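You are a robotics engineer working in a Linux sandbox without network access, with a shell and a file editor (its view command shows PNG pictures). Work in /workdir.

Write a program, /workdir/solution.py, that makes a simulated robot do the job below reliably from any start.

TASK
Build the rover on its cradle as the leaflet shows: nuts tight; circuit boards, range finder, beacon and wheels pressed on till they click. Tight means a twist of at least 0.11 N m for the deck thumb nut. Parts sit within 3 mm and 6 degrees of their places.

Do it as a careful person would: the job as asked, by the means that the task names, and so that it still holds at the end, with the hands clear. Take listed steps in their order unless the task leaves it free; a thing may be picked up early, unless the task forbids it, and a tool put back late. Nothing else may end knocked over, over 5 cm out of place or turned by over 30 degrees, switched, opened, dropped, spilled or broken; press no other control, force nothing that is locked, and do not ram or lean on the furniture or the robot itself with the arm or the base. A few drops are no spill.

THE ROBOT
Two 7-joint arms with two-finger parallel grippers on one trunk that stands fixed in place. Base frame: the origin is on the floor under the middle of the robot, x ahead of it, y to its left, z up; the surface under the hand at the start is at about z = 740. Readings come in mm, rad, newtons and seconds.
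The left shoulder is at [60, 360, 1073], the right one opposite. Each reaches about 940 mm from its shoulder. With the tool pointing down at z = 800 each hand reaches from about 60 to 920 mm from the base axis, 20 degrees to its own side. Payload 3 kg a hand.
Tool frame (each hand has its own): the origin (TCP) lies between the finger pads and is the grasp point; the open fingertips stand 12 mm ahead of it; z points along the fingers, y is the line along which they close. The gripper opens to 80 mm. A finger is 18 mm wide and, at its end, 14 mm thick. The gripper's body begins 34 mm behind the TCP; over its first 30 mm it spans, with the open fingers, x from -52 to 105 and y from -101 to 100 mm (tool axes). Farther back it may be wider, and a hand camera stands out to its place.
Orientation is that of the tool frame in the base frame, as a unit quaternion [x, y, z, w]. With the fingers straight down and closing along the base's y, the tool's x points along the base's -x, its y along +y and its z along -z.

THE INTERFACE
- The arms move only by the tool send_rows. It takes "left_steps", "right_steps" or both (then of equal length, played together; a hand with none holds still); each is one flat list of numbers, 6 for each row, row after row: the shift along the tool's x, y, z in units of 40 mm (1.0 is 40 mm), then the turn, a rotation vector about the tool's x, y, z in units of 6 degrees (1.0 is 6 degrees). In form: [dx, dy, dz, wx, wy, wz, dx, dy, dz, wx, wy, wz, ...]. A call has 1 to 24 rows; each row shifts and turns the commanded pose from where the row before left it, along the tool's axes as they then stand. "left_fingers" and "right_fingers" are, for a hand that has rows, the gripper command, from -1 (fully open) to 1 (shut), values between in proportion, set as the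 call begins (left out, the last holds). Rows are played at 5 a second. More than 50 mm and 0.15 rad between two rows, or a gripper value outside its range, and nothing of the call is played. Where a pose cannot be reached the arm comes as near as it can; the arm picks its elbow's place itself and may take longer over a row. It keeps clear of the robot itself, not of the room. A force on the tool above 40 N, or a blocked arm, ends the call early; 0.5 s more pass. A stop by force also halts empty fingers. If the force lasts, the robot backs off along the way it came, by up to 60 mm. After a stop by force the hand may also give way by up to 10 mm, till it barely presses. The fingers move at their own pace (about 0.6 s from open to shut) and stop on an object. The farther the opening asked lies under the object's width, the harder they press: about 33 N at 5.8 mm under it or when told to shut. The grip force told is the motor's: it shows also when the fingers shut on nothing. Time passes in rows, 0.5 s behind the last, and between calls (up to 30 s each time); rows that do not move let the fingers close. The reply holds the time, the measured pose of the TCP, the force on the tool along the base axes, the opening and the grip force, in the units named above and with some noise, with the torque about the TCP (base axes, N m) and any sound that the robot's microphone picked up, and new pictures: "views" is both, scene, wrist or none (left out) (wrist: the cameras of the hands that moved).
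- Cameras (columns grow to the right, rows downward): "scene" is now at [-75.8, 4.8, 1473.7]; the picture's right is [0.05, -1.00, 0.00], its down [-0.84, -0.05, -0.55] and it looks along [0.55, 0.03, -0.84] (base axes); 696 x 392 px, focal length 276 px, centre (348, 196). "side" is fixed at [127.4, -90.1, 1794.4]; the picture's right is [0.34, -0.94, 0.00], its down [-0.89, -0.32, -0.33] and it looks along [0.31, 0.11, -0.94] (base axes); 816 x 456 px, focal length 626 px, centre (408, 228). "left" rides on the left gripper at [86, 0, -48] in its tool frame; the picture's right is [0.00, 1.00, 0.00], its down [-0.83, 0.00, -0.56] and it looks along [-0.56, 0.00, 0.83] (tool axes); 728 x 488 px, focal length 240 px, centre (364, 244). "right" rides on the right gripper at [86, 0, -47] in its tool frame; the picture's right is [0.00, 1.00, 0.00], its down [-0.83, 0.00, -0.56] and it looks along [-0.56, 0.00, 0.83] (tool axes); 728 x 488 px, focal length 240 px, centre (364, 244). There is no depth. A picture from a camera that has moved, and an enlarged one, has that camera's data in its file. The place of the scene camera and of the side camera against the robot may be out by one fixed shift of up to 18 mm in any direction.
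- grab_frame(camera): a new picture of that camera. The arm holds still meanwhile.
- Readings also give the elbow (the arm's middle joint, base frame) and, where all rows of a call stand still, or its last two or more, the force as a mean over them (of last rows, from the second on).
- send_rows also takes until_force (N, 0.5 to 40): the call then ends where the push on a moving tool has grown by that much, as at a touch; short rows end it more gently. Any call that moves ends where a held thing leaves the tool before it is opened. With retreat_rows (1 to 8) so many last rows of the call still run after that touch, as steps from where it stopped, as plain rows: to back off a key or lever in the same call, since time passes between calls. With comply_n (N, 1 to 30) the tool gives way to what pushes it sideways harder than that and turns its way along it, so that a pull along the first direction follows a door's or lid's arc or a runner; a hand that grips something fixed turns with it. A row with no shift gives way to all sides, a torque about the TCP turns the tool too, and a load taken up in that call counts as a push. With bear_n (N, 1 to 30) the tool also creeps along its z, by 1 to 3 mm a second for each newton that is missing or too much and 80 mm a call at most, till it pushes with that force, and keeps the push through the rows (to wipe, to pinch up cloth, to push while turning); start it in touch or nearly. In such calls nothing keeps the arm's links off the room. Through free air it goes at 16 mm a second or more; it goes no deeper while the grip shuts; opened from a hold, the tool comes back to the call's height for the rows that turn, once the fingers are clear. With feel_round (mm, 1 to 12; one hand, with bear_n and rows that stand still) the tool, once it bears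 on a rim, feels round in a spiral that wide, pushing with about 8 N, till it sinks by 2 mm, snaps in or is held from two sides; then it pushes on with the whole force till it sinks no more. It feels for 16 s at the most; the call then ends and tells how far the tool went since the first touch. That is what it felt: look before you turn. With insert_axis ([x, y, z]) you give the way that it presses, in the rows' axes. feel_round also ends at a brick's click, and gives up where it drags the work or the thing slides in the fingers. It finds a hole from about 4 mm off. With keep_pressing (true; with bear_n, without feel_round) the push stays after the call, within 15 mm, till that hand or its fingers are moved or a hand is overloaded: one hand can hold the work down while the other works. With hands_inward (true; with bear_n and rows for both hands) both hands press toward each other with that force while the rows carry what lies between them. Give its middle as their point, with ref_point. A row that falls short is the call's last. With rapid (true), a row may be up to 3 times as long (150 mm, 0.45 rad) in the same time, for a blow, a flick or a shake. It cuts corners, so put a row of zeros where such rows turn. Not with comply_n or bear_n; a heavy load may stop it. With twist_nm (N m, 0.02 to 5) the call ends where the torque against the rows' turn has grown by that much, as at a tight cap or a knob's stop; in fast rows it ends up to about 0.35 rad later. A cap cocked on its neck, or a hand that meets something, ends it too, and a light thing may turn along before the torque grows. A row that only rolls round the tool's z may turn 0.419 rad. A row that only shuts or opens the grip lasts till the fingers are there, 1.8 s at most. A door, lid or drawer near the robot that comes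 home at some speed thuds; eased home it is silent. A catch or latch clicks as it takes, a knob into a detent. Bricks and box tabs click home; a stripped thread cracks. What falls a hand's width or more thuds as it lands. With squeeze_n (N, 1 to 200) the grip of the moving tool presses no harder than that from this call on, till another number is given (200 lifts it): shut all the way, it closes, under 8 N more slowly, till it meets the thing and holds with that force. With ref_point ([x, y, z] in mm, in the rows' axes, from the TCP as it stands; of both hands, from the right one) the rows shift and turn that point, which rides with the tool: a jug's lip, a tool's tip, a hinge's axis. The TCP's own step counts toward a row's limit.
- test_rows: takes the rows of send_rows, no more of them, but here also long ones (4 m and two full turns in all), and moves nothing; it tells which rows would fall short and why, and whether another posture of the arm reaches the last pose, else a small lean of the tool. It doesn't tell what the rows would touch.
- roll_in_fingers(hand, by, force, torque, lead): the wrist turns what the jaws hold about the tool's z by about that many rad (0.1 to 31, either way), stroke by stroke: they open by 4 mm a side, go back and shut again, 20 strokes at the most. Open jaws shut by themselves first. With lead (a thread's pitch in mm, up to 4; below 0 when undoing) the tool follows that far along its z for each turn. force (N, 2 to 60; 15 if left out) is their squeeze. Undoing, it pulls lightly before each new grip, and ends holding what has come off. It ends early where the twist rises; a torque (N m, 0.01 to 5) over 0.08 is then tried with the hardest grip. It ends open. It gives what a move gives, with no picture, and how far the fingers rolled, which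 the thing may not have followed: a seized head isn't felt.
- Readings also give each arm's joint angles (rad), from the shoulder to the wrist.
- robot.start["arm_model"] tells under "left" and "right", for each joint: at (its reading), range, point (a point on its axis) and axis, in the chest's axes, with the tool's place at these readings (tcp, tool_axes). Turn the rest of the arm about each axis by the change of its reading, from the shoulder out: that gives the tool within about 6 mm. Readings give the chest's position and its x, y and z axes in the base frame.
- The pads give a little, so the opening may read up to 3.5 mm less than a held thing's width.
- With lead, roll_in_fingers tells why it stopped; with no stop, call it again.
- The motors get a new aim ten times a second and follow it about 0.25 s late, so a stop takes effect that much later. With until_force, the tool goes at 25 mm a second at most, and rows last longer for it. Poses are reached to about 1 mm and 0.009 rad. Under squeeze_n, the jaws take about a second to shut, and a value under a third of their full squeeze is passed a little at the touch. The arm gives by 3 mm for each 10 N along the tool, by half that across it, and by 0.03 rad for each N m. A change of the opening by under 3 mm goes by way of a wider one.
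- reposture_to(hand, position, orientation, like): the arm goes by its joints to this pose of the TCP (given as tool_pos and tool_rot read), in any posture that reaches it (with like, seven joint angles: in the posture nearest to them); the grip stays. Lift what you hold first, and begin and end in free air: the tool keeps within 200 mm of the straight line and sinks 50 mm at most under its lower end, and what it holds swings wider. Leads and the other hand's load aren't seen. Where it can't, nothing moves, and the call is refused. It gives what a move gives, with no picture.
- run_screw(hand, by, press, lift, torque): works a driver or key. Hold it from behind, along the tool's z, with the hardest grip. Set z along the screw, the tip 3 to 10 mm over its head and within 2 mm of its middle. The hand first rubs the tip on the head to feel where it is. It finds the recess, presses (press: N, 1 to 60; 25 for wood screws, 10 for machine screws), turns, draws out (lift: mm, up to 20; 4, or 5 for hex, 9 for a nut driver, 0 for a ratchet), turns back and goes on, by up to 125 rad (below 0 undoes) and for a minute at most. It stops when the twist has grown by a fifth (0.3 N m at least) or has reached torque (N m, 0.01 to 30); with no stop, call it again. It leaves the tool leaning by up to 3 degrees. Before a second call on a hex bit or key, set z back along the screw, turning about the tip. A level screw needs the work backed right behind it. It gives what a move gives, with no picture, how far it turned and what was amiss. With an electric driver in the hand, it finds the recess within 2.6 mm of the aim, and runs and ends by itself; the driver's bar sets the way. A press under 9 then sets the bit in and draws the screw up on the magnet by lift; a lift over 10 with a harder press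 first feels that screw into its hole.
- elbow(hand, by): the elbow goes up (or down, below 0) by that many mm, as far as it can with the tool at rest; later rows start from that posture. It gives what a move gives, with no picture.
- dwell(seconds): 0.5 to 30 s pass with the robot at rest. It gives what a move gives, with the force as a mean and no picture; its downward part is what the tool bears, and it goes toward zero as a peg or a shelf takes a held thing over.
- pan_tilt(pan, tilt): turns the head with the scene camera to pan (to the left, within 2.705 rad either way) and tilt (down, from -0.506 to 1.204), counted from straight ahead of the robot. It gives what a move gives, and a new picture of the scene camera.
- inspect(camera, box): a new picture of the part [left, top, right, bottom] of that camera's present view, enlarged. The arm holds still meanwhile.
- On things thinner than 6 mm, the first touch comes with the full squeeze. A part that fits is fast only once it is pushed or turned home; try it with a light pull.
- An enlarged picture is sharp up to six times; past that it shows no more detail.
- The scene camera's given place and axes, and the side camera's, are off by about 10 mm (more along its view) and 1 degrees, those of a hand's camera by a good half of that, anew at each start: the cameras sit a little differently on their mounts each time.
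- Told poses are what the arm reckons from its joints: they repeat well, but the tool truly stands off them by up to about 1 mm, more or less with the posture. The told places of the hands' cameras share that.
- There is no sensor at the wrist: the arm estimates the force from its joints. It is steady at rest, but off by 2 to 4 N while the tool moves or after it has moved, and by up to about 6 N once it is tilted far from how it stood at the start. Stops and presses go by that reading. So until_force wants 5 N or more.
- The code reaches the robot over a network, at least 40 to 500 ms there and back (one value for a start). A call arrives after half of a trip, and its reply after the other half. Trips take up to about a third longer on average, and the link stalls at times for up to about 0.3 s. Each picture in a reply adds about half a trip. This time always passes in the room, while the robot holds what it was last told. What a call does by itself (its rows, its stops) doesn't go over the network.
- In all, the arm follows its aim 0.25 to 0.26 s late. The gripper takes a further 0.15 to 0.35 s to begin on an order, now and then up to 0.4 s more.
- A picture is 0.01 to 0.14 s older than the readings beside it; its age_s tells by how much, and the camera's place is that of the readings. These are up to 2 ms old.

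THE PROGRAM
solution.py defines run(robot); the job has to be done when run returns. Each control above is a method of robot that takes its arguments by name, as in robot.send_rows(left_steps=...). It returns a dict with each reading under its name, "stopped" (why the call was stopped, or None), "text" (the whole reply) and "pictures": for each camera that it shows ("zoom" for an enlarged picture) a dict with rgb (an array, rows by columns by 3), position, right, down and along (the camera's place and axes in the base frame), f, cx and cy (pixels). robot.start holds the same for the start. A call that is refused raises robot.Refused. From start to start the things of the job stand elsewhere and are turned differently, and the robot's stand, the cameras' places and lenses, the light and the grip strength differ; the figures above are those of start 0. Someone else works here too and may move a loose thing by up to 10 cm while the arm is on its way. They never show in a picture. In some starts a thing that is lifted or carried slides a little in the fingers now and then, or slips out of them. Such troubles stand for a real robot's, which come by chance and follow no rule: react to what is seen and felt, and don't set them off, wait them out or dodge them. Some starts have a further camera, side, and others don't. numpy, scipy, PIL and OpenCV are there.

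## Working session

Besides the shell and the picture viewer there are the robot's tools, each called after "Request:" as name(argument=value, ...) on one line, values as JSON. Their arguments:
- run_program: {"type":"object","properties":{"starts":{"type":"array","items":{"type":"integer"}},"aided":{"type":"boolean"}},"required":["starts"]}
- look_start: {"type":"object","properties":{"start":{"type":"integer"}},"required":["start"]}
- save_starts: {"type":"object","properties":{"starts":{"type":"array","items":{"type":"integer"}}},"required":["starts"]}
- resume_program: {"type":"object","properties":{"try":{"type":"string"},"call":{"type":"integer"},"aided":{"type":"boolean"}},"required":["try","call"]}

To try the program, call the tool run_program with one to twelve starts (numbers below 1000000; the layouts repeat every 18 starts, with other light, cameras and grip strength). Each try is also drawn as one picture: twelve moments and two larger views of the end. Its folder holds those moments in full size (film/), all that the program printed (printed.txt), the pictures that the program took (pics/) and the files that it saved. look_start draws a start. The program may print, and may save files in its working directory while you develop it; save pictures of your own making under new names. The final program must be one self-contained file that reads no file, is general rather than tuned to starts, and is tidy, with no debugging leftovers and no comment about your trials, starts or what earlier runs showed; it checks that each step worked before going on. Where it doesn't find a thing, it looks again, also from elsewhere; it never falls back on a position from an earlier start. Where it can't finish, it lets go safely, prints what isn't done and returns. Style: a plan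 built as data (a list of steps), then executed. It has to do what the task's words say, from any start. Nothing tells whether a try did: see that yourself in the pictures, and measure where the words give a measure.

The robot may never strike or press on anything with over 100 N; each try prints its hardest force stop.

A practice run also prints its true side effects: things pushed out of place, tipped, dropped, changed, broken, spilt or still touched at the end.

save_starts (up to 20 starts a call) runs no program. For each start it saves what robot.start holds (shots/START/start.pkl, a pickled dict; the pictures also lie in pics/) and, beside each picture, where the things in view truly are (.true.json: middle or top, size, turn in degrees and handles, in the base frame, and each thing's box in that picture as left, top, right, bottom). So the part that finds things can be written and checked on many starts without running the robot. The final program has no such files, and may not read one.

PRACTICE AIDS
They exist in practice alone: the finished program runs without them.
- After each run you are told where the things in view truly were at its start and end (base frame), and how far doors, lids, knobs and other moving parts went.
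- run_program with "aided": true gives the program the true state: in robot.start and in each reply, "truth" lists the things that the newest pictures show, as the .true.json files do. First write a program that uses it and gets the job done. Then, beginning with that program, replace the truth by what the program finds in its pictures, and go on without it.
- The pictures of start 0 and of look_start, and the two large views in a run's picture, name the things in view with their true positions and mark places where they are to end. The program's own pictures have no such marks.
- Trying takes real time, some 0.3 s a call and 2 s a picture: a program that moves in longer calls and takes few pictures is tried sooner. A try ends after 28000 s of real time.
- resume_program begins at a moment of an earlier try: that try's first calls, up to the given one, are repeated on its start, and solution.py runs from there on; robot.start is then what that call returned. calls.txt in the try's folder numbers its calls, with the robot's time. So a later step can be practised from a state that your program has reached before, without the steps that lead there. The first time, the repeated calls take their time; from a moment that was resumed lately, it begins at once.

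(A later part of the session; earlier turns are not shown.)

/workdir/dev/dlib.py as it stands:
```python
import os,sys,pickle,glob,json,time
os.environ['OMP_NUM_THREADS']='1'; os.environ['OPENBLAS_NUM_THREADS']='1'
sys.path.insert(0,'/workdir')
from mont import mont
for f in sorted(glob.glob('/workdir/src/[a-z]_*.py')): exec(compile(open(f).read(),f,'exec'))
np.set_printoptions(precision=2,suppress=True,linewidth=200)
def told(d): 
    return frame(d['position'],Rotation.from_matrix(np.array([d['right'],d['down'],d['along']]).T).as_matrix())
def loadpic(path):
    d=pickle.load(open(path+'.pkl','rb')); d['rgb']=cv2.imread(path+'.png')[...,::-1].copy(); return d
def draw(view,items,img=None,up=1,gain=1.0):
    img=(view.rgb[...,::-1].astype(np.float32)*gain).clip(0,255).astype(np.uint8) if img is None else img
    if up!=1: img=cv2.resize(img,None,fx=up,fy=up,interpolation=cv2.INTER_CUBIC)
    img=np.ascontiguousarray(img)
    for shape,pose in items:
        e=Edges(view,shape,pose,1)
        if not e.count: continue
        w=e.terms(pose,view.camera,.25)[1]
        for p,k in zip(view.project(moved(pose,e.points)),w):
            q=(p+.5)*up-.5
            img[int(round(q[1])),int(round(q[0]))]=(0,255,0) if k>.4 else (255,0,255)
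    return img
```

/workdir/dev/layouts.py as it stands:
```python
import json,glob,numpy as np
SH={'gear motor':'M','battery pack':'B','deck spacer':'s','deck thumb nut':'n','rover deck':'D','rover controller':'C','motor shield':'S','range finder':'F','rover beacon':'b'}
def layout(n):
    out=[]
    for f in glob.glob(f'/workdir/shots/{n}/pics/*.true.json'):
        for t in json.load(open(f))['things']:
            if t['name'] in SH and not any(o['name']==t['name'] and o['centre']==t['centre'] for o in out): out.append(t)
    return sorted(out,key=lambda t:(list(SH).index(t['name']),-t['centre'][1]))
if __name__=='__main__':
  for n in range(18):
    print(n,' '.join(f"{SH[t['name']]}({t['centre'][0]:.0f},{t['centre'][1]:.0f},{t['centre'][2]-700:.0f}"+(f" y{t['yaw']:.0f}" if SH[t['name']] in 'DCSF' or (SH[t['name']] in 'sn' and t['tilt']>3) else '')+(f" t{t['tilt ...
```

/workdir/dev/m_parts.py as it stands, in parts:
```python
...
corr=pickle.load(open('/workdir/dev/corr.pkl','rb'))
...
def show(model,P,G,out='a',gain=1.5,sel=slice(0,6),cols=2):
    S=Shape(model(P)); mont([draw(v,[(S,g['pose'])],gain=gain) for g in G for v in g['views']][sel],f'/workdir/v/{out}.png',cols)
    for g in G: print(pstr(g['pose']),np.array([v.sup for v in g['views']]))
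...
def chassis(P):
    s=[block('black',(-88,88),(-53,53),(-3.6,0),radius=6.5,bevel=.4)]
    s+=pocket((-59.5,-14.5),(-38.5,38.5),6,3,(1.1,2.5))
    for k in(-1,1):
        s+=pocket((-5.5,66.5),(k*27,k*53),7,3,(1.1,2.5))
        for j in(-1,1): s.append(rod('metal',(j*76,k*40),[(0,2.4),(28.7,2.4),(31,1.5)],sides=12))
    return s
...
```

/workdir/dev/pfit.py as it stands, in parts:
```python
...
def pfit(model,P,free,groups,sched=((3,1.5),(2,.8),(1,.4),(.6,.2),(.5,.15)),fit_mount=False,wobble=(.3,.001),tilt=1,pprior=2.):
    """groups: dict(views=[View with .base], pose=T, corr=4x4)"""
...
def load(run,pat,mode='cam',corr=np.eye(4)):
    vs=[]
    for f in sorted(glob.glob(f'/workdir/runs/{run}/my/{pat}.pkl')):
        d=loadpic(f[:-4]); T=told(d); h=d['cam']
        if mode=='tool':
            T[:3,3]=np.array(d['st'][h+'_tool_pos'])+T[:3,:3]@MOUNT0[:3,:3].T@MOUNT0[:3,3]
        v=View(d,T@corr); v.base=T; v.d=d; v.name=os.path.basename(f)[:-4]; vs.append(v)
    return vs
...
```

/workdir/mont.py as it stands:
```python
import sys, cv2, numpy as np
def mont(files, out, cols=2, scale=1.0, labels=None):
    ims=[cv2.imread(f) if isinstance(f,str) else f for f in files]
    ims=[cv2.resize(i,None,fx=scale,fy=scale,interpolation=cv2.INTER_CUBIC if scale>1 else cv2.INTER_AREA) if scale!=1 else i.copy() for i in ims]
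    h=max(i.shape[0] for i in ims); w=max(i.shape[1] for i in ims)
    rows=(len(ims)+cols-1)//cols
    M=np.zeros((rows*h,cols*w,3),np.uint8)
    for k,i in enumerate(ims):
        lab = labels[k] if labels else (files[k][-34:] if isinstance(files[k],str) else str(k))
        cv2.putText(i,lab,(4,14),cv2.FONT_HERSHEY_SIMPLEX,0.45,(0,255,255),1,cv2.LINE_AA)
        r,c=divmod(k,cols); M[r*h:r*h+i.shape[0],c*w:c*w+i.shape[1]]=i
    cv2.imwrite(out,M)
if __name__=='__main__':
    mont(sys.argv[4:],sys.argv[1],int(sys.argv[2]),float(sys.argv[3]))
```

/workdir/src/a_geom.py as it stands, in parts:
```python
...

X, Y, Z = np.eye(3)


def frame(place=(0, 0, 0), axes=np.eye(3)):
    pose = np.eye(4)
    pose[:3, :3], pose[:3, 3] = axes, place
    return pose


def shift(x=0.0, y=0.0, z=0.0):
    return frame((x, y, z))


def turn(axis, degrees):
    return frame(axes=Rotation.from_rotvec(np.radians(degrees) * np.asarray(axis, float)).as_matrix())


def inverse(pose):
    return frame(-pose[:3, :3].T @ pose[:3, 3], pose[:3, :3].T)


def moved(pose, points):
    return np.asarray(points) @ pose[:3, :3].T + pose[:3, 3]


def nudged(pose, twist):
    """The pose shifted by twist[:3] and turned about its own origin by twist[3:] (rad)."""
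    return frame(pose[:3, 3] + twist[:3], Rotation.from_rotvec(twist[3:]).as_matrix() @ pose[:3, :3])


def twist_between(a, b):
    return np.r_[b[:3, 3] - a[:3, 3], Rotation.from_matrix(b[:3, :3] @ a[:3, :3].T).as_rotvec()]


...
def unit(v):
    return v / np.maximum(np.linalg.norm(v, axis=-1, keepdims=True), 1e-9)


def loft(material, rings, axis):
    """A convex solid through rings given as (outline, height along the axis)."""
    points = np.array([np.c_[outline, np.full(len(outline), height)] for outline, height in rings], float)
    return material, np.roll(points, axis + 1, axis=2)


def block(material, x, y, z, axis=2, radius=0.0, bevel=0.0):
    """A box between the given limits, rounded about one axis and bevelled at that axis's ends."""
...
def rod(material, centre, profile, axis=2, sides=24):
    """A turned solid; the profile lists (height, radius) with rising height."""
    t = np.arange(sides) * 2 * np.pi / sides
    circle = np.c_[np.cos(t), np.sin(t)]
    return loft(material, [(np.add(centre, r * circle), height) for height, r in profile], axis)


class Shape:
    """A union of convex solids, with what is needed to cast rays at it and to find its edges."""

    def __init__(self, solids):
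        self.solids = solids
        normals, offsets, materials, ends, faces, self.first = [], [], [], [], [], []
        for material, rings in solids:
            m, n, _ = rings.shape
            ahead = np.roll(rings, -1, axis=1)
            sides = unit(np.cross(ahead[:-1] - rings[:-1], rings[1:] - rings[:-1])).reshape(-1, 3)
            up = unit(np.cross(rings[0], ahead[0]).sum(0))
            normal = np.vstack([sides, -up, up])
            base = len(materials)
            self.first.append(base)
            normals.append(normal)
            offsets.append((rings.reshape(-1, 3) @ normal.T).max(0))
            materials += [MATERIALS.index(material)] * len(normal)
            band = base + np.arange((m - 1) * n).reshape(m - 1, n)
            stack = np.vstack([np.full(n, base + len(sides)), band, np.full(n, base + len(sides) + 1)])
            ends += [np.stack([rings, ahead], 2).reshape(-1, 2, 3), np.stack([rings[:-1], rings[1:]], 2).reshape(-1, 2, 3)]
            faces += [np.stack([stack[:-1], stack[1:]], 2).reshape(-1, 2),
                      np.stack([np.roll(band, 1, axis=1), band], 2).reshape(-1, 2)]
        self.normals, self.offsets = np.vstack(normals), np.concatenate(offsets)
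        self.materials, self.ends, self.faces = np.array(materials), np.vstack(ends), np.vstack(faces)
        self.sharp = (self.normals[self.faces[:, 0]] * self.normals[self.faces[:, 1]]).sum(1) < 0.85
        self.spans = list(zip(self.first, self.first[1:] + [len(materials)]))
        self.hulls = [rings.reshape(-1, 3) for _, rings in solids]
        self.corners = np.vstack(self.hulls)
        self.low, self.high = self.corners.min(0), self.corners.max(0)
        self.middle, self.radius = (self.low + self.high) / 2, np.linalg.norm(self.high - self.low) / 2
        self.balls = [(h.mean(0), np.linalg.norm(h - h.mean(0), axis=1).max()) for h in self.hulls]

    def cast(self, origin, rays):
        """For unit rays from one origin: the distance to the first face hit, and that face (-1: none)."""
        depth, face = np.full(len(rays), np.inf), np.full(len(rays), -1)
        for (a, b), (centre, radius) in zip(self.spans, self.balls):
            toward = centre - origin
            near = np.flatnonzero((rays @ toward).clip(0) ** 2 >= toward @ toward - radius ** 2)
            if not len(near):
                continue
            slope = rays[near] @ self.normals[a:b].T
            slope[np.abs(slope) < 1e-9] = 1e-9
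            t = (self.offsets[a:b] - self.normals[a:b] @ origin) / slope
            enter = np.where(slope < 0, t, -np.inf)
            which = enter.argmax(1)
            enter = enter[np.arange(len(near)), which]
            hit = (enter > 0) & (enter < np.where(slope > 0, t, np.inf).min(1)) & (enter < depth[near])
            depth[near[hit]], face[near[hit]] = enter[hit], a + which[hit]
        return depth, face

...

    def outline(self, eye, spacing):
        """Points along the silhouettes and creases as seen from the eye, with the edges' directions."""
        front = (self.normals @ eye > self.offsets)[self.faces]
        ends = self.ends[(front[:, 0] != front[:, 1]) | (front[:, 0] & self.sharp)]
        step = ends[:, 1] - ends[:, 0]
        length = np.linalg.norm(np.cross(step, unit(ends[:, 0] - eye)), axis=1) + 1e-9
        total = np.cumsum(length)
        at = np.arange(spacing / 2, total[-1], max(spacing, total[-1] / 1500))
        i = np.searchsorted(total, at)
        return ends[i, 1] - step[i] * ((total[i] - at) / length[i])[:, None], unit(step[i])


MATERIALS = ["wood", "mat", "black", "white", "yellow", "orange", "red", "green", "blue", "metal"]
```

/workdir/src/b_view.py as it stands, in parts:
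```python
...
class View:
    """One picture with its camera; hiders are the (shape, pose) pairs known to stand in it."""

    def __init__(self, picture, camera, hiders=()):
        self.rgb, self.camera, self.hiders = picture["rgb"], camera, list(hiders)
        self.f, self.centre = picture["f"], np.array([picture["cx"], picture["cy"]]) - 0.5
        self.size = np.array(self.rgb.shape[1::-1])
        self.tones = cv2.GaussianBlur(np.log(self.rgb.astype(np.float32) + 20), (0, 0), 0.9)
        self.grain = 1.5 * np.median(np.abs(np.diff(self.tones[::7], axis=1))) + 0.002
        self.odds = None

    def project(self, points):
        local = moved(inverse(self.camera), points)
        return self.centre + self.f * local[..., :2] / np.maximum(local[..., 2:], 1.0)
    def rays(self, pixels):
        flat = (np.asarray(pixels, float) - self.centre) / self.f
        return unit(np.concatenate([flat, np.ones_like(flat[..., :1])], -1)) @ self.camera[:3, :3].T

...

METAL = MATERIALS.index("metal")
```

View /workdir/v/a.png

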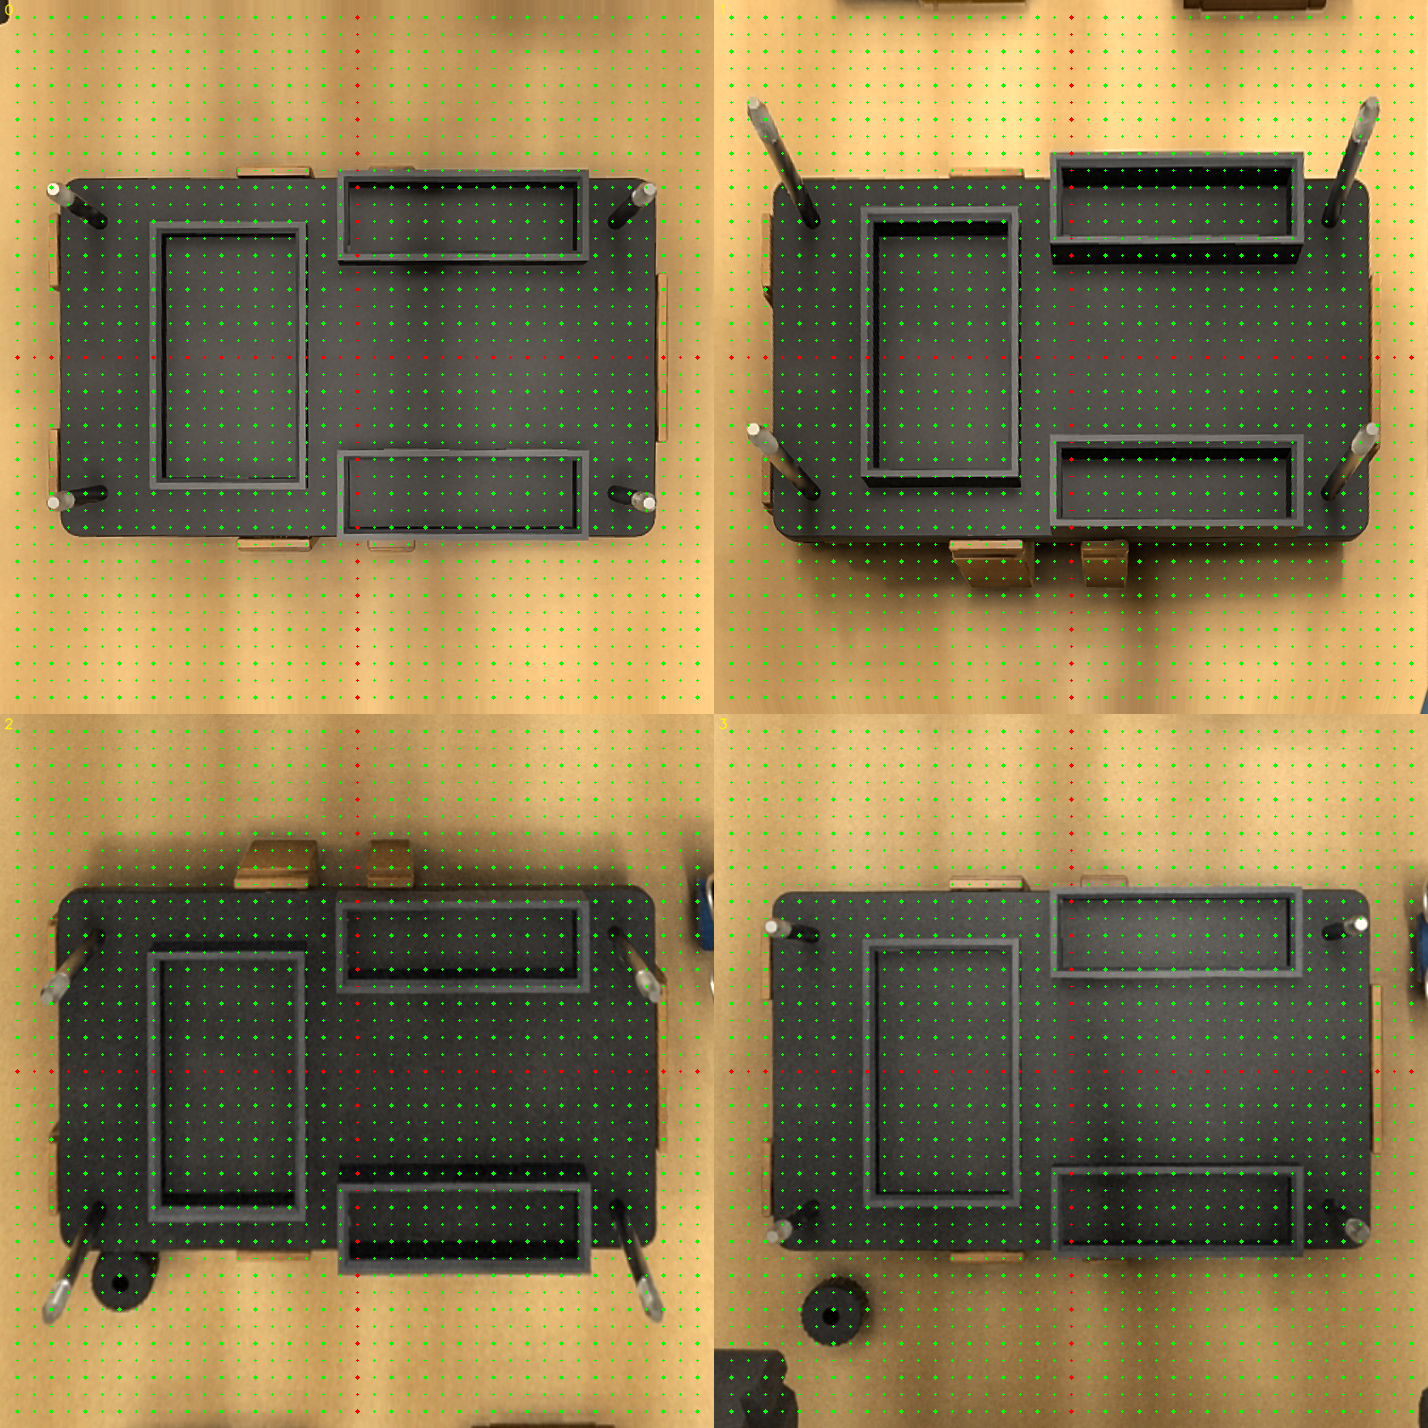

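```bash
cd /workdir; cat > dev/t.py <<'E'
exec(open('/workdir/dev/m_parts.py').read())
def hand(P):
    cube=block('black',(-P['a'],P['a']),(-P['b'],P['b']),(-P['c'],P['c']))
    T=shift(P['cx'],0,P['cz'])@turn(Y,P['ct']*10)
    o=lambda x,y:np.array([(-x,-y),(x,-y),(x,y),(-x,y)])
    return [('black',moved(T,cube[1])),block('black',(P['x0'],P['x1']),(-P['y'],P['y']),(P['z0'],P['z1'])),loft('white',[(o(P['bx1'],P['by1']),P['bz1']),(o(P['bx0'],P['by0']),P['bz0'])],2)]
P=dict(a=12,b=13,c=12,cx=90,cz=-59,ct=-3.4,x0=-52,x1=-32,y=16,z0=-80,z1=-42,bx0=20,by0=100,bz0=-36,bx1=31,by1=100,bz1=-100)
vs=load('006_start36','hand[0-5]',corr=corr[36])
for v in vs:
    T=frame(v.d['st']['right_tool_pos'],Rotation.from_quat(v.d['st']['right_tool_rot']).as_matrix()); v.base=inverse(T)@v.base; v.camera=v.base@corr[36]
def tri(obs):
    A=np.zeros((3,3)); b=np.zeros(3)
    for i,p in obs:
        d=vs[i].rays(np.array(p)); Pm=np.eye(3)-np.outer(d,d); A+=Pm; b+=Pm@vs[i].camera[:3,3]
    return np.linalg.solve(A,b)
G=[dict(views=vs,pose=np.eye(4),fixed=1,corr=corr[36])]
P=pfit(hand,P,[k for k in P if k[:2] not in('bx','by','bz')],G,sched=((6,3),(4,2),(3,1.5),(2,1),(1.5,.5)),pprior=3,wobble=(.7,.001))
show(hand,P,G,'a',gain=1)
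E
time python3 dev/t.py
```

```text
a=11.91 b=12.28 c=7.60 cx=87.18(±0.1) cz=-64.61 ct=-3.36 x0=-51.92 x1=-30.34(±0.1) y=15.83 z0=-82.53 z1=-47.01
[-0. -0.  0.] [-0.  0.  0.] [0.44 0.38 0.43 0.46 0.47 0.48]
real	0m0.571s
user	0m0.446s
sys	0m0.052s
```

View /workdir/v/a.png

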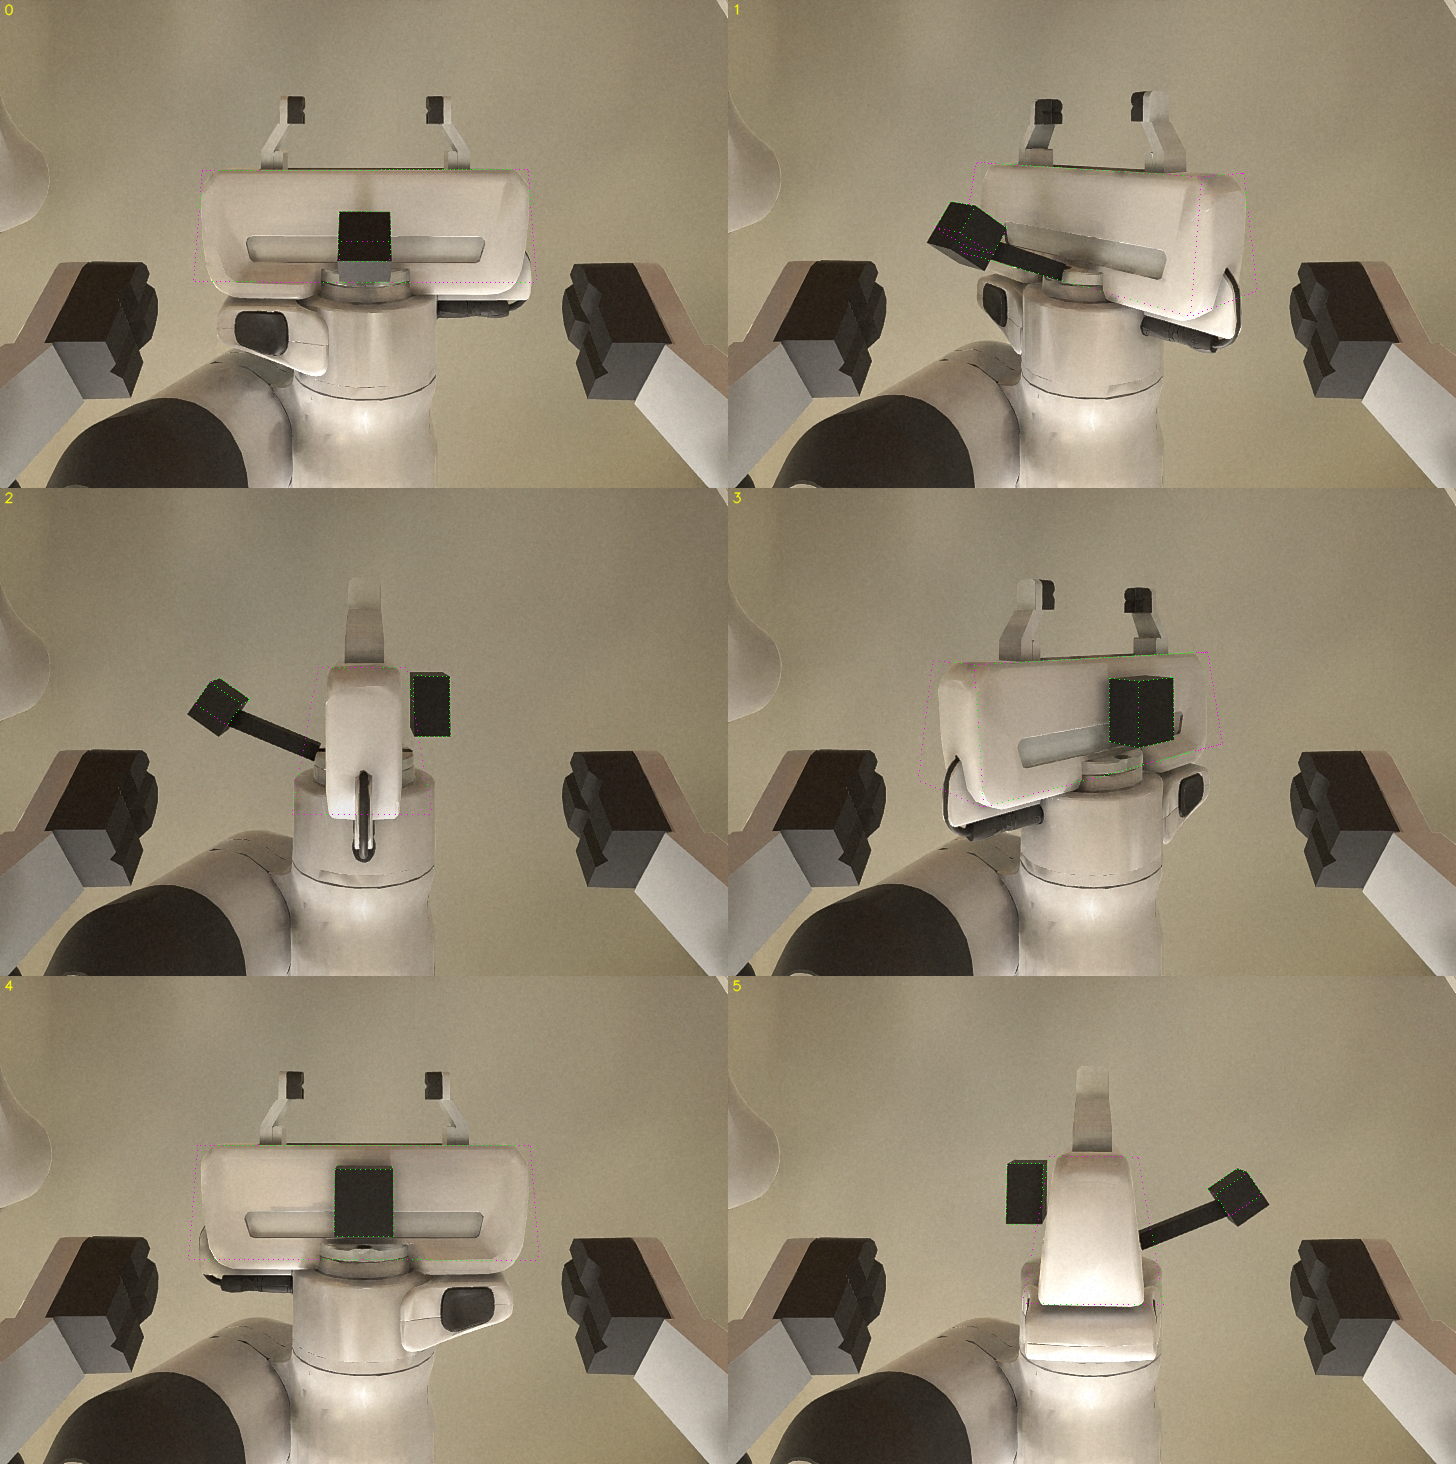

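```bash
cd /workdir; python3 - <<'E'
import pickle,numpy as np
from scipy.spatial.transform import Rotation as R
np.set_printoptions(precision=2,suppress=True)
L=pickle.load(open('runs/007_start41/log.pkl','rb'))
for e in L[25:33]:
    print(e['name'],{k:(v if not isinstance(v,list) else len(v)) for k,v in e['kw'].items()},e['st']['clock'],e['st']['right_tool_pos'],e['st']['right_contact_force'])
print(L[25]['text']); print(L[28]['text'][:300])
for r in (41,29,34,52):
    L=pickle.load(open(f'runs/007_start{r}/log.pkl','rb'))
    E=[np.r_[np.array(e['st'][e['kw']['hand']+'_tool_pos'])-e['kw']['position'],np.degrees((R.from_quat(e['st'][e['kw']['hand']+'_tool_rot'])*R.from_quat(e['kw']['orientation']).inv()).as_rotvec())] for e in L if e['name']=='reposture_to']
    print(np.mean(E,0),np.std(E,0),np.abs(E).max(0))
s=pickle.load(open('shots/0/start.pkl','rb')); print(s['arm_model']['left']); print(s['pictures'].keys(), {k:v for k,v in s['pictures']['scene'].items() if k!='rgb'})
E
```

```text
inspect {'camera': 'right', 'box': 4} 37.5 [623.7, -408.8, 863.6] [1.1, 0.4, -0.5]
reposture_to {'hand': 'right', 'position': 3, 'orientation': 4, 'like': 7} 40.2 [574.9, -381.3, 879.8] [0.5, -0.8, -0.3]
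send_rows {'right_steps': 12, 'right_fingers': -1} 41.3 [575.2, -380.6, 802.6] [-0.5, 0.6, -0.1]
send_rows {'right_steps': 30} 43.0 [575.6, -380.7, 761.4] [-0.2, 0.3, -0.4]
send_rows {'right_steps': 30, 'right_fingers': 1} 45.3 [575.3, -380.8, 761.7] [-0.2, 0.9, 0.4]
send_rows {'right_steps': 12} 46.3 [574.8, -381.7, 776.5] [0.4, 0.3, -0.9]
inspect {'camera': 'right', 'box': 4} 46.3 [574.8, -381.7, 776.5] [0.4, 0.3, -0.9]
send_rows {'right_steps': 18} 47.9 [575.0, -379.8, 900.0] [0.6, 0.6, -1.3]
4.49 times; it has an f, cx and cy of its own
clock: 43.0
left_tool_pos: [480.2, 399.8, 1049.9]
left_tool_rot: [0.001, 1.0, 0.001, 0.0]
left_contact_force: [0.1, -1.4, 0.0]
left_wrist_torque: [0.11, -0.07, -0.09]
left_gripper_width: 80.0
left_grasp_force: 0.0
left_joint angles: [-0.087, -0.356, -0.007, 2.505, -0.005, 0.993, -0.093]
left_elbow: 
[ 0.04 -0.03  0.07 -0.09  0.03  0.04] [0.21 0.18 0.27 0.13 0.09 0.14] [0.52 0.4  0.6  0.25 0.2  0.32]
[ 0.19  0.06 -0.13 -0.02 -0.   -0.03] [0.3  0.25 0.32 0.14 0.11 0.15] [0.8  0.58 0.7  0.32 0.29 0.32]
[-0.11  0.03 -0.01  0.06 -0.05  0.  ] [0.28 0.35 0.37 0.14 0.15 0.14] [0.8  0.62 0.68 0.25 0.34 0.32]
[-0.13 -0.02  0.02  0.05 -0.08 -0.01] [0.33 0.31 0.31 0.06 0.18 0.16] [0.8  0.6  0.68 0.14 0.47 0.26]
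{'at': [0.16127, -0.31538, 0.12531, 2.33333, 0.04346, 1.12207, 0.26267], 'range': [[-2.86234, 2.86234], [-1.72788, 1.72788], [-2.86234, 2.86234], [0.10472, 3.03687], [-2.86234, 2.86234], [-0.57596, 3.12414], [-3.64774, 2.07694]], 'point': [[60.0, 360.0, 0.0], [60.0, 360.0, 0.0], [-36.7, 375.7, 300.4], [38.4, 353.1, 325.8], [406.2, 250.8, 233.3], [406.2, 250.8, 233.3], [491.1, 228.1, 126.2]], 'axis': [[0.0, 0.0, -1.0], [0.1605, 0.987, 0.0], [0.3061, -0.0498, -0.9507], [0.2766, 0.9602, 0.0388], [-0.8701, 0.2331, 0.4343], [0.2586, 0.966, -0.0003], [0.0006, 0.0002, 1.0]], 'slides': [False, False, False, False, False, False, False], 'tcp': [491.1, 228.1, 26.2], 'tool_axes': [[-1.0, -0.001, 0.0006], [-0.001, 1.0, -0.0002], [-0.0006, -0.0002, -1.0]]}
dict_keys(['scene', 'right', 'left', 'side']) {'position': array([ -75.8,    4.8, 1473.7]), 'right': array([ 0.05, -1.  ,  0.  ]), 'down': array([-0.84, -0.05, -0.55]), 'along': array([ 0.55,  0.03, -0.84]), 'f': 275.9, 'cx': 348.0, 'cy': 196.0, 'age_s': 0.132}
```

```bash
cd /workdir; python3 - <<'E'
s=open('src/a_geom.py').read()
s=s.replace('''        depth, face = np.full(len(rays), np.inf), np.full(len(rays), -1)
        for (a, b), (centre, radius) in zip(self.spans, self.balls):
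            toward = centre - origin
            near = np.flatnonzero((rays @ toward).clip(0) ** 2 >= toward @ toward - radius ** 2)
            if not len(near):
                continue
''','''        depth, face = np.full(len(rays), np.inf), np.full(len(rays), -1)
        toward = self.centres - origin
        passing = (toward @ rays.T).clip(0) ** 2 >= ((toward ** 2).sum(1) - self.radii ** 2)[:, None]
        for solid in np.flatnonzero(passing.any(1)):
            (a, b), near = self.spans[solid], np.flatnonzero(passing[solid])
''')
s=s.replace('''        self.balls = [(h.mean(0), np.linalg.norm(h - h.mean(0), axis=1).max()) for h in self.hulls]
''','''        self.centres = np.array([hull.mean(0) for hull in self.hulls])
        self.radii = np.array([np.linalg.norm(hull - hull.mean(0), axis=1).max() for hull in self.hulls])
''')
s=s.replace('''class Shape:''','''def placed(pose, solids):
    return [(material, moved(pose, rings)) for material, rings in solids]


class Shape:''')
s=s.replace('''    def outline(self, eye, spacing):''','''    def skin(self, spacing):
        """Points spread over the surface, edges and corners included."""
        found = []
        for _, rings in self.solids:
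            middles = rings.mean(1, keepdims=True) + np.zeros_like(rings)
            mesh = np.concatenate([middles[:1], rings, middles[-1:]])
            mesh = np.concatenate([mesh, mesh[:, :1]], 1)
            for axis in (0, 1):
                lengths = np.linalg.norm(np.diff(mesh, axis=axis), axis=2).max(1 - axis)
                at = np.concatenate([i + np.arange(0, 1, spacing / max(d, spacing)) for i, d in enumerate(lengths)])
                at = np.r_[at, len(lengths)]
                mesh = np.apply_along_axis(lambda line: np.interp(at, np.arange(len(line)), line), axis, mesh)
            found.append(mesh.reshape(-1, 3))
        points = np.vstack(found)
        points = points[np.argsort(-np.linalg.norm(points - self.middle, axis=1))]
        return points[np.unique(np.round(points / spacing * 1.3), axis=0, return_index=True)[1]]

    def outline(self, eye, spacing):''')
s=s.replace('''

MATERIALS = ["wood", "mat", "black", "white", "yellow", "orange", "red", "green", "blue", "metal"]
''','')
s=s.replace('''X, Y, Z = np.eye(3)
''','''X, Y, Z = np.eye(3)
MATERIALS = ["wood", "mat", "black", "white", "yellow", "orange", "red", "green", "blue", "metal"]
WOOD, MAT, METAL = (MATERIALS.index(name) for name in ("wood", "mat", "metal"))
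''')
open('src/a_geom.py','w').write(s)
E
cat > src/c_parts.py <<'E'


# ----------------------------------------------------------------------------
# The kit and the hand. Parts are drawn as they stand in the finished rover:
# x to its rear, z up, the origin in the middle of the underside.
# ----------------------------------------------------------------------------

SIDES = (1, -1)
POSTS = [(76, 40), (76, -40), (-76, 40), (-76, -40)]


def pocket(x, y, height):
    """The four chamfered walls of a pocket on the chassis."""
    (x0, x1), (y0, y1) = sorted(x), sorted(y)

    def ring(inset):
        return np.array([(x0 + inset, y0 + inset), (x1 - inset, y0 + inset),
                         (x1 - inset, y1 - inset), (x0 + inset, y1 - inset)])

    return [loft("black", [([ring(0)[k - 1], ring(0)[k], ring(wall)[k], ring(wall)[k - 1]], z)
                           for wall, z in ((3, 0), (3, height - 2.5), (1.9, height))], 2) for k in range(4)]


def can(material, x, radius, half_width):
    """A length of the motor's round body with its two flats."""
    arc = np.linspace(-1, 1, 7) * np.arcsin(half_width / radius)
    outline = radius * np.array([(np.cos(t), np.sin(t)) for t in np.r_[arc + np.pi / 2, arc - np.pi / 2]])
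    return loft(material, [(outline, end) for end in x], 0)


CHASSIS = Shape(
    [block("black", (-88, 88), (-53, 53), (-3.6, 0), radius=6.5)]
    + pocket((-59.5, -14.5), (-38.5, 38.5), 6)
    + [wall for s in SIDES for wall in pocket((-5.5, 66.5), (27 * s, 53 * s), 7)]
    + [rod("metal", post, [(0, 2.4), (28.7, 2.4), (31, 1.5)], sides=12) for post in POSTS])

BATTERY = Shape([
    block("blue", (-19, 19), (-35, 35), (0, 19), radius=4, bevel=2),
    block("white", (-13, 13), (-28, 28), (18.9, 19.05))])

MOTOR = Shape([
    block("yellow", (-4.5, 32), (-9.5, 9.5), (-11, 11), radius=1, bevel=0.9),
    can("yellow", (-12.5, -4), 11, 7.85), can("metal", (-27.6, -12.5), 10.5, 7.5), can("black", (-31.6, -27.6), 10.5, 7.5),
    rod("white", (0, 20.5), [(9.5, 3.5), (15.5, 3.5)], axis=1, sides=16),
    rod("white", (0, 20.5), [(15.5, 2.7), (22.7, 2.7), (23.5, 2)], axis=1, sides=16)])

SPACER = Shape([
    rod("white", (0, 0), [(-11, 5.5), (11, 5.5)]),
    rod("black", (0, 0), [(-11.05, 2.7), (11.05, 2.7)], sides=16)])

DECK = Shape(
    [block("orange", (-88, 88), (-53, 53), (0, 3), radius=6.3),
     block("black", (-24, 24), (-18, 18), (3, 13)),
     rod("black", (66, 0), [(3, 8), (11, 8)]),
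     block("black", (-74, -58), (-8, 8), (3, 11))]
    + [rod("black", post, [(2.9, 2.75), (3.02, 2.75)], sides=12) for post in POSTS])

NUT = Shape([rod("black", (0, 0), [(0, 6), (3, 6)]), rod("black", (0, 0), [(3, 9.4), (12, 9.4)])])

CONTROLLER = Shape(
    [block("metal", (-35, 35), (-28, 28), (0, 7.6)),
     block("blue", (-34.2, 34.2), (-27, 27), (7.6, 9.3)),
     block("metal", (19.1, 35), (3.1, 14.8), (9.3, 16.7)),
     block("black", (21.5, 34.5), (-15.1, -7), (9.3, 16.8)),
     block("black", (-14, 9.8), (-8, 0), (9.3, 10.8))]
    + [block("black", (-25.9, 17.8), (22.2 * s, 26.6 * s), (9.3, 17.7)) for s in SIDES])

SHIELD = Shape(
    [block("red", (-31, 31), (-27, 27), (6, 7.6)),
     block("green", (-29.7, -22.3), (-15.4, 15.4), (7.6, 16.8))]
    + [block("black", (-21, 21), (22.1 * s, 26.9 * s), (7.6, 16)) for s in SIDES]
    + [block("black", (-9.5, 9.5), (5.5 * s, 12.5 * s), (7.6, 9.2)) for s in SIDES])

FINDER = Shape(
    [block("blue", (-4, 4), (-4, 4), (0, 7)),
     block("blue", (-8, 8), (-10.8, 10.8), (7, 11)),
     block("blue", (4, 8), (-24, 24), (11, 41), axis=0, radius=0.6, bevel=0.5),
     block("black", (1, 2.5), (-22.6, 22.6), (18.8, 39.3))]
    + [rod("metal", (13 * s, 29), [(-11, 8), (1, 8)], axis=0) for s in SIDES]
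    + [rod("black", (13 * s, 29), [(-11.05, 6.3), (-10, 6.3)], axis=0, sides=16) for s in SIDES])

BEACON = Shape([
    rod("black", (0, 0), [(0, 4), (7, 4)], sides=12),
    rod("black", (0, 0), [(7, 11), (13, 11)]),
    rod("green", (0, 0), [(13, 9.8)] + [(25.2 + 9.8 * np.sin(t), 9.8 * np.cos(t)) for t in np.radians(range(0, 81, 16))])])

WHEEL = Shape([
    rod("black", (0, 0), [(-9, 28.3), (-7.8, 29.6), (7.8, 29.6), (9, 28.3)], sides=32),
    rod("yellow", (0, 0), [(-9.05, 23), (9.05, 23)], sides=32)])


def finger_solids():
    pad = [(-4.7, -8.7), (9.2, -8.7), (11.4, -7.7), (12.4, -5.5), (12.4, 5.5), (11.4, 7.7), (9.2, 8.7), (-4.7, 8.7)]

    def section(half, y0, y1):
        return [(-half, y0), (half, y0), (half, y1), (-half, y1)]

    return [loft("black", [(pad, 0), (pad, 9.5)], 1),
            loft("metal", [(pad, 9.5), (pad, 14.4)], 1),
            loft("metal", [(section(10.5, 17.8, 25.3), -22.5), (section(8.7, 8.1, 15.8), -4.7)], 2),
            block("metal", (-10.5, 10.5), (11.6, 25.3), (-40, -22.5))]


FINGER = Shape(finger_solids())
PALM = Shape([loft("white", [([(-x, -103), (x, -103), (x, 103), (-x, 103)], z) for x, z in ((32, -112), (21, -36))], 2)])
HAND = Shape(
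    PALM.solids
    + [block("black", (-52, -28), (-17, 17), (-84, -45)),
       block("black", (20, 80), (-6, 6), (-98, -68)),
       block("white", (-35, 75), (-100, 100), (-150, -108)),
       rod("white", (0, 0), [(-270, 55), (-112, 50)], sides=8)]
    + placed(shift(90, 0, -66) @ turn(Y, -34), [block("black", (-16, 16), (-16, 16), (-15, 15))]))
MOUNT = frame((85.7, 0, -47.5), Rotation.from_euler("xyz", (-34.2, 0, 90), degrees=True).as_matrix())


def finger_poses(opening):
    return [turn(Z, angle) @ shift(y=opening / 2) for angle in (0, 180)]
E
cat > src/e_arm.py <<'E'


# ----------------------------------------------------------------------------
# The arms
# ----------------------------------------------------------------------------

class Trouble(Exception):
    """A step did not go as it should."""


class Link:
    """The robot, with its latest readings."""

    def __init__(self, robot):
        self.robot, self.readings = robot, dict(robot.start)

    def call(self, control, **arguments):
        try:
            reply = getattr(self.robot, control)(**arguments)
        except self.robot.Refused as refusal:
            raise Trouble(f"{control} was refused: {refusal}") from None
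        self.readings.update(reply)
        return reply


def pointing_down(place, yaw=0.0, lean=0.0):
    """A tool pose with the fingers down; a lean above zero raises the camera's side."""
    return shift(*place) @ turn(Z, yaw) @ turn(Y, 180 + lean)


class Arm:
    ROW_SHIFT, ROW_TURN = 40.0, np.radians(6)

    def __init__(self, link, name, side):
        self.link, self.name, self.side = link, name, side
        start = link.readings
        model = start["arm_model"][name]
        chest = frame(start["chest position"], np.array(start["chest axes"]).T)
        self.rest, self.limits = np.array(model["at"]), np.array(model["range"]).T
        self.pivots, self.axes = moved(chest, model["point"]), unit(np.array(model["axis"]) @ chest[:3, :3].T)
        self.flange = chest @ frame(model["tcp"], Rotation.from_matrix(np.array(model["tool_axes"]).T).as_matrix())
        self.lens = start["pictures"][name]
        self.mount, self.aim, self.cast = MOUNT, self.pose, None
        self.home = pointing_down((400, 400 * side, 1180), -25 * side)

    def reading(self, what):
        return self.link.readings[f"{self.name}_{what}"]

    @property
    def pose(self):
        return frame(self.reading("tool_pos"), Rotation.from_quat(self.reading("tool_rot")).as_matrix())

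    @property
    def joints(self):
        return np.array(self.reading("joint angles"))

    @property
    def opening(self):
        return self.reading("gripper_width")

    def forward(self, joints):
        """For rows of joint angles: the tool poses, and each joint's place and axis."""
        chain = np.tile(np.eye(4), (len(joints), 1, 1))
        places, axes = [], []
        for pivot, axis, angle in zip(self.pivots, self.axes, (joints - self.rest).T):
            places.append(chain[:, :3, :3] @ pivot + chain[:, :3, 3])
            axes.append(chain[:, :3, :3] @ axis)
            chain[:, :3, :3] = chain[:, :3, :3] @ Rotation.from_rotvec(np.outer(angle, axis)).as_matrix()
            chain[:, :3, 3] = places[-1] - chain[:, :3, :3] @ pivot
        return chain @ self.flange, np.stack(places, 1), np.stack(axes, 1)

    def solve(self, poses, near=None):
        """Joint angles with the elbow up for each tool pose, and a strain (infinite where out of reach)."""
        poses = np.reshape(poses, (-1, 4, 4))
        low, high = self.limits + [[0.1, 0.1, 0.1, 0.4, 0.1, 0.75, 0.1], [-0.1] * 7]
        if near is None:
            joints = np.tile([0, 0.3, 0, 2.0, 0, 0.9, 0], (len(poses), 1))
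            outward = poses[:, :3, 3] - 200 * poses[:, :3, 2] - self.pivots[0]
            joints[:, 0] = self.axes[0, 2] * np.arctan2(outward[:, 1], outward[:, 0])
            tools, _, axes = self.forward(joints)
            have, want = tools[:, :3, 1], poses[:, :3, 1]
            roll = np.arctan2((np.cross(have, want) * axes[:, 6]).sum(1), (have * want).sum(1))
            middle = (low[6] + high[6]) / 2
            joints[:, 6] = (roll - middle + np.pi) % (2 * np.pi) - np.pi + middle
        else:
            joints = np.array(np.broadcast_to(near, (len(poses), 7)))
        for settle in np.arange(20) >= 14:
            tools, places, axes = self.forward(joints)
            miss = np.c_[(poses - tools)[:, :3, 3] / 300,
                         Rotation.from_matrix(poses[:, :3, :3] @ tools[:, :3, :3].transpose(0, 2, 1)).as_rotvec()]
            slopes = np.concatenate([np.cross(axes, tools[:, None, :3, 3] - places) / 300, axes], 2)
            normal, pull = slopes @ slopes.transpose(0, 2, 1) + 1e-3 * np.eye(7), slopes @ miss[..., None]
            normal[:, 2, 2] += 0.01
            pull[:, 2, 0] -= 0.0 if settle else 0.01 * joints[:, 2]
            step = np.linalg.solve(normal, pull)[..., 0]
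            joints = np.clip(joints + step / np.maximum(1, 2 * np.abs(step).max(1, keepdims=True)), low, high)
        room = np.minimum(joints - low, high - joints)
        strain = ((1 - room / 0.5).clip(0) ** 2).sum(1) + joints[:, 2] ** 2 + 0.3 * joints[:, 4] ** 2
        return joints, np.where((np.linalg.norm(miss, axis=1) < 0.004) & (np.abs(joints[:, 2]) < 0.6), strain, np.inf)

    def swing(self, pose, joints):
        """Goes through free air by the joints."""
        reply = self.link.call("reposture_to", hand=self.name, position=pose[:3, 3].tolist(), like=joints.tolist(),
                               orientation=Rotation.from_matrix(pose[:3, :3]).as_quat().tolist())
        self.aim = self.pose if reply["stopped"] else pose
        return reply

    def rows(self, rows, opening=None, **options):
        if opening is not None:
            options[self.name + "_fingers"] = float(np.clip(1 - opening / 40, -1, 1))
        return self.link.call("send_rows", **{self.name + "_steps": np.ravel(rows).tolist()}, **options)

    def glide(self, pose, stride=30.0, **options):
        """Goes straight to the pose, by so many mm a row at the most."""
        twist = twist_between(self.aim, pose)
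        count = int(np.clip(np.ceil(max(np.linalg.norm(twist[:3]) / stride, np.linalg.norm(twist[3:]) / 0.1)), 1, 24))
        axes = [nudged(self.aim, twist * i / count)[:3, :3] for i in range(count)]
        reply = self.rows([np.r_[twist[:3] @ a / self.ROW_SHIFT, twist[3:] @ a / self.ROW_TURN] / count for a in axes], **options)
        self.aim = self.pose if reply["stopped"] else pose
        return reply

    def jaws(self, opening, **options):
        return self.rows(np.zeros(6), opening, **options)

    def look(self, point=None, size=0.0):
        """A picture from the hand's camera: all of it, or enlarged to so many mm round a point."""
        if point is None:
            picture = self.link.call("grab_frame", camera=self.name)["pictures"][self.name]
        else:
            whole = np.array(self.lens["rgb"].shape[1::-1])
            local = moved(inverse(self.pose @ self.mount), point)
            scale = self.lens["f"] / max(local[2], 10.0)
            half = whole / 2 * np.clip(size * scale / whole[1], 1 / 6, 1)
            middle = np.clip((self.lens["cx"], self.lens["cy"]) + scale * local[:2], half, whole - half)
            box = np.round(np.r_[middle - half, middle + half]).astype(int).tolist()
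            picture = self.link.call("inspect", camera=self.name, box=box)["pictures"]["zoom"]
        axes = Rotation.from_matrix(np.array([picture[k] for k in ("right", "down", "along")]).T).as_matrix()
        tool = frame(self.reading("tool_pos"), axes @ MOUNT[:3, :3].T)
        return View(picture, tool, self.mount, self.opening, self.cast)
E
python3 - <<'E'
s=open('/workdir/src/b_view.py').read()
s=s.replace('''    """One picture with its camera; hiders are the (shape, pose) pairs known to stand in it."""

    def __init__(self, picture, camera, hiders=()):
        self.rgb, self.camera, self.hiders = picture["rgb"], camera, list(hiders)
''','''    """One picture of a hand's camera."""

    def __init__(self, picture, tool, mount, opening, cast=None):
        self.rgb, self.tool, self.camera, self.opening = picture["rgb"], tool, tool @ mount, opening
        self.hiders = [(PALM, tool)] + [(FINGER, tool @ pose) for pose in finger_poses(opening)]
''').replace('''

METAL = MATERIALS.index("metal")
''','')
open('/workdir/src/b_view.py','w').write(s)
E
cat > dev/e5.py <<'E'

import os,pickle,json,glob
START=int(os.getcwd().split('start')[-1])
exec(open('/workdir/dev/layouts.py').read().split("if __name__")[0])
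def dump(name,arm,v):
    os.makedirs('my',exist_ok=True); cv2.imwrite(f'my/{name}.png',v.rgb[...,::-1])
    pickle.dump(dict(f=v.f,cx=v.centre[0]+.5,cy=v.centre[1]+.5,tool=v.tool,opening=v.opening,arm=arm.name),open(f'my/{name}.pkl','wb'))
def go(arm,pose):
    q,s=arm.solve(pose)
    if not np.isfinite(s[0]): return False
    try: arm.swing(pose,q[0])
    except Trouble as e: print(e); return False
    return True
def run(robot):
    link=Link(robot); arms=[Arm(link,'left',1),Arm(link,'right',-1)]
    L=layout(START%18); M=[t['centre'] for t in L if t['name']=='gear motor']; c=np.array([M[0][0]+49,(M[0][1]+M[1][1])/2,776])
    for a in arms:
        go(a,a.home); p=a.pose[:3,3].copy(); link.call('dwell',seconds=1); print('drift',np.round(a.pose[:3,3]-p,2))
        for i,w in enumerate((80,12)):
            a.jaws(w); dump(f'finger_{a.name}{i}',a,a.look(moved(a.pose,(0,0,0)),110))
        a.jaws(80); dump(f'home_{a.name}',a,a.look())
    for a in arms:
        eye=c+[-30,225*a.side,370]; T=pointing_down((0,0,0),90*a.side,20); T[:3,3]=eye-(T@MOUNT)[:3,3]
        if not go(a,T): print('no station')
        dump(f'chassis_{a.name}',a,a.look(c,170))
        for i,(x,y) in enumerate(((-140,110),(100,110),(-140,370),(100,370))):
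            dump(f'tile_{a.name}{i}',a,a.look(c+[x,y*a.side,-30],320))
        mine=[t for t in L if (t['centre'][1]>c[1])==(a.side>0)]
        for k,t in enumerate(mine):
            if t['name'] in('deck spacer','deck thumb nut') and t['tilt']<5 and k%2: continue
            P=np.array(t['centre'])
            for yaw in np.random.RandomState(START+k).permutation([0,45,90,135,180,-45,-90,-135]):
                T=pointing_down(P+[0,0,135],yaw)
                if P[0]>c[0]+100 and abs(yaw)>50: continue
                if go(a,T):
                    dump(f'close_{SH[t["name"]]}{k}_{a.name}',a,a.look(P,max(t['size'])*1.2+30)); break
        go(a,shift(z=100)@a.pose); go(a,a.home)
E
cat src/a_geom.py src/b_view.py src/c_parts.py src/e_arm.py dev/e5.py > solution.py
cat > dev/t.py <<'E'
exec(open('/workdir/dev/dlib.py').read())
class R: start=pickle.load(open('/workdir/shots/0/start.pkl','rb'))
link=Link(R); arms=[Arm(link,'left',1),Arm(link,'right',-1)]
for a in arms:
    t=time.time(); print(a.solve(a.home),time.time()-t)
    for c in ((480,0,776),(680,0,776),(630,-150,776),(680,-150,776)):
        eye=np.array(c)+[-30,225*a.side,370]; T=pointing_down((0,0,0),90*a.side,20); T[:3,3]=eye-(T@MOUNT)[:3,3]; print(a.solve(T),(T@MOUNT)[:3,2],T[:3,3])
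print([(len(s.skin(4)),) for s in (CHASSIS,DECK,MOTOR,NUT,FINDER,WHEEL)])
E
python3 dev/t.py
```

```text
(array([[-0.12, -0.69,  0.  ,  2.43,  0.  ,  1.4 , -0.55]]), array([0.])) 0.005468845367431641
(array([[ 0.04, -0.47,  0.  ,  2.57,  0.4 ,  1.07,  1.41]]), array([0.12])) [-0.    0.25 -0.97] [ 450.    289.29 1072.05]
(array([[0.03, 0.14, 0.  , 1.91, 0.39, 1.11, 1.42]]), array([0.05])) [-0.    0.25 -0.97] [ 650.    289.29 1072.05]
(array([[0.31, 0.06, 0.  , 2.04, 0.4 , 0.98, 1.66]]), array([0.18])) [-0.    0.25 -0.97] [ 600.    139.29 1072.05]
(array([[0.28, 0.2 , 0.  , 1.85, 0.39, 1.03, 1.66]]), array([0.17])) [-0.    0.25 -0.97] [ 650.    139.29 1072.05]
(array([[-0.12, -0.69, -0.  ,  2.43,  0.  ,  1.4 , -0.55]]), array([0.])) 0.004937410354614258
(array([[ 0.04, -0.47,  0.  ,  2.57,  0.4 ,  1.07,  1.41]]), array([0.12])) [ 0.   -0.25 -0.97] [ 450.   -289.29 1072.05]
(array([[0.02, 0.14, 0.  , 1.92, 0.39, 1.11, 1.42]]), array([0.05])) [ 0.   -0.25 -0.97] [ 650.   -289.29 1072.05]
(array([[-0.25,  0.04,  0.  ,  2.02,  0.36,  1.2 ,  1.17]]), array([0.04])) [ 0.   -0.25 -0.97] [ 600.   -439.29 1072.05]
(array([[-0.23,  0.19,  0.  ,  1.83,  0.36,  1.23,  1.2 ]]), array([0.04])) [ 0.   -0.25 -0.97] [ 650.   -439.29 1072.05]
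[(4426,), (4074,), (560,), (131,), (698,), (874,)]
```

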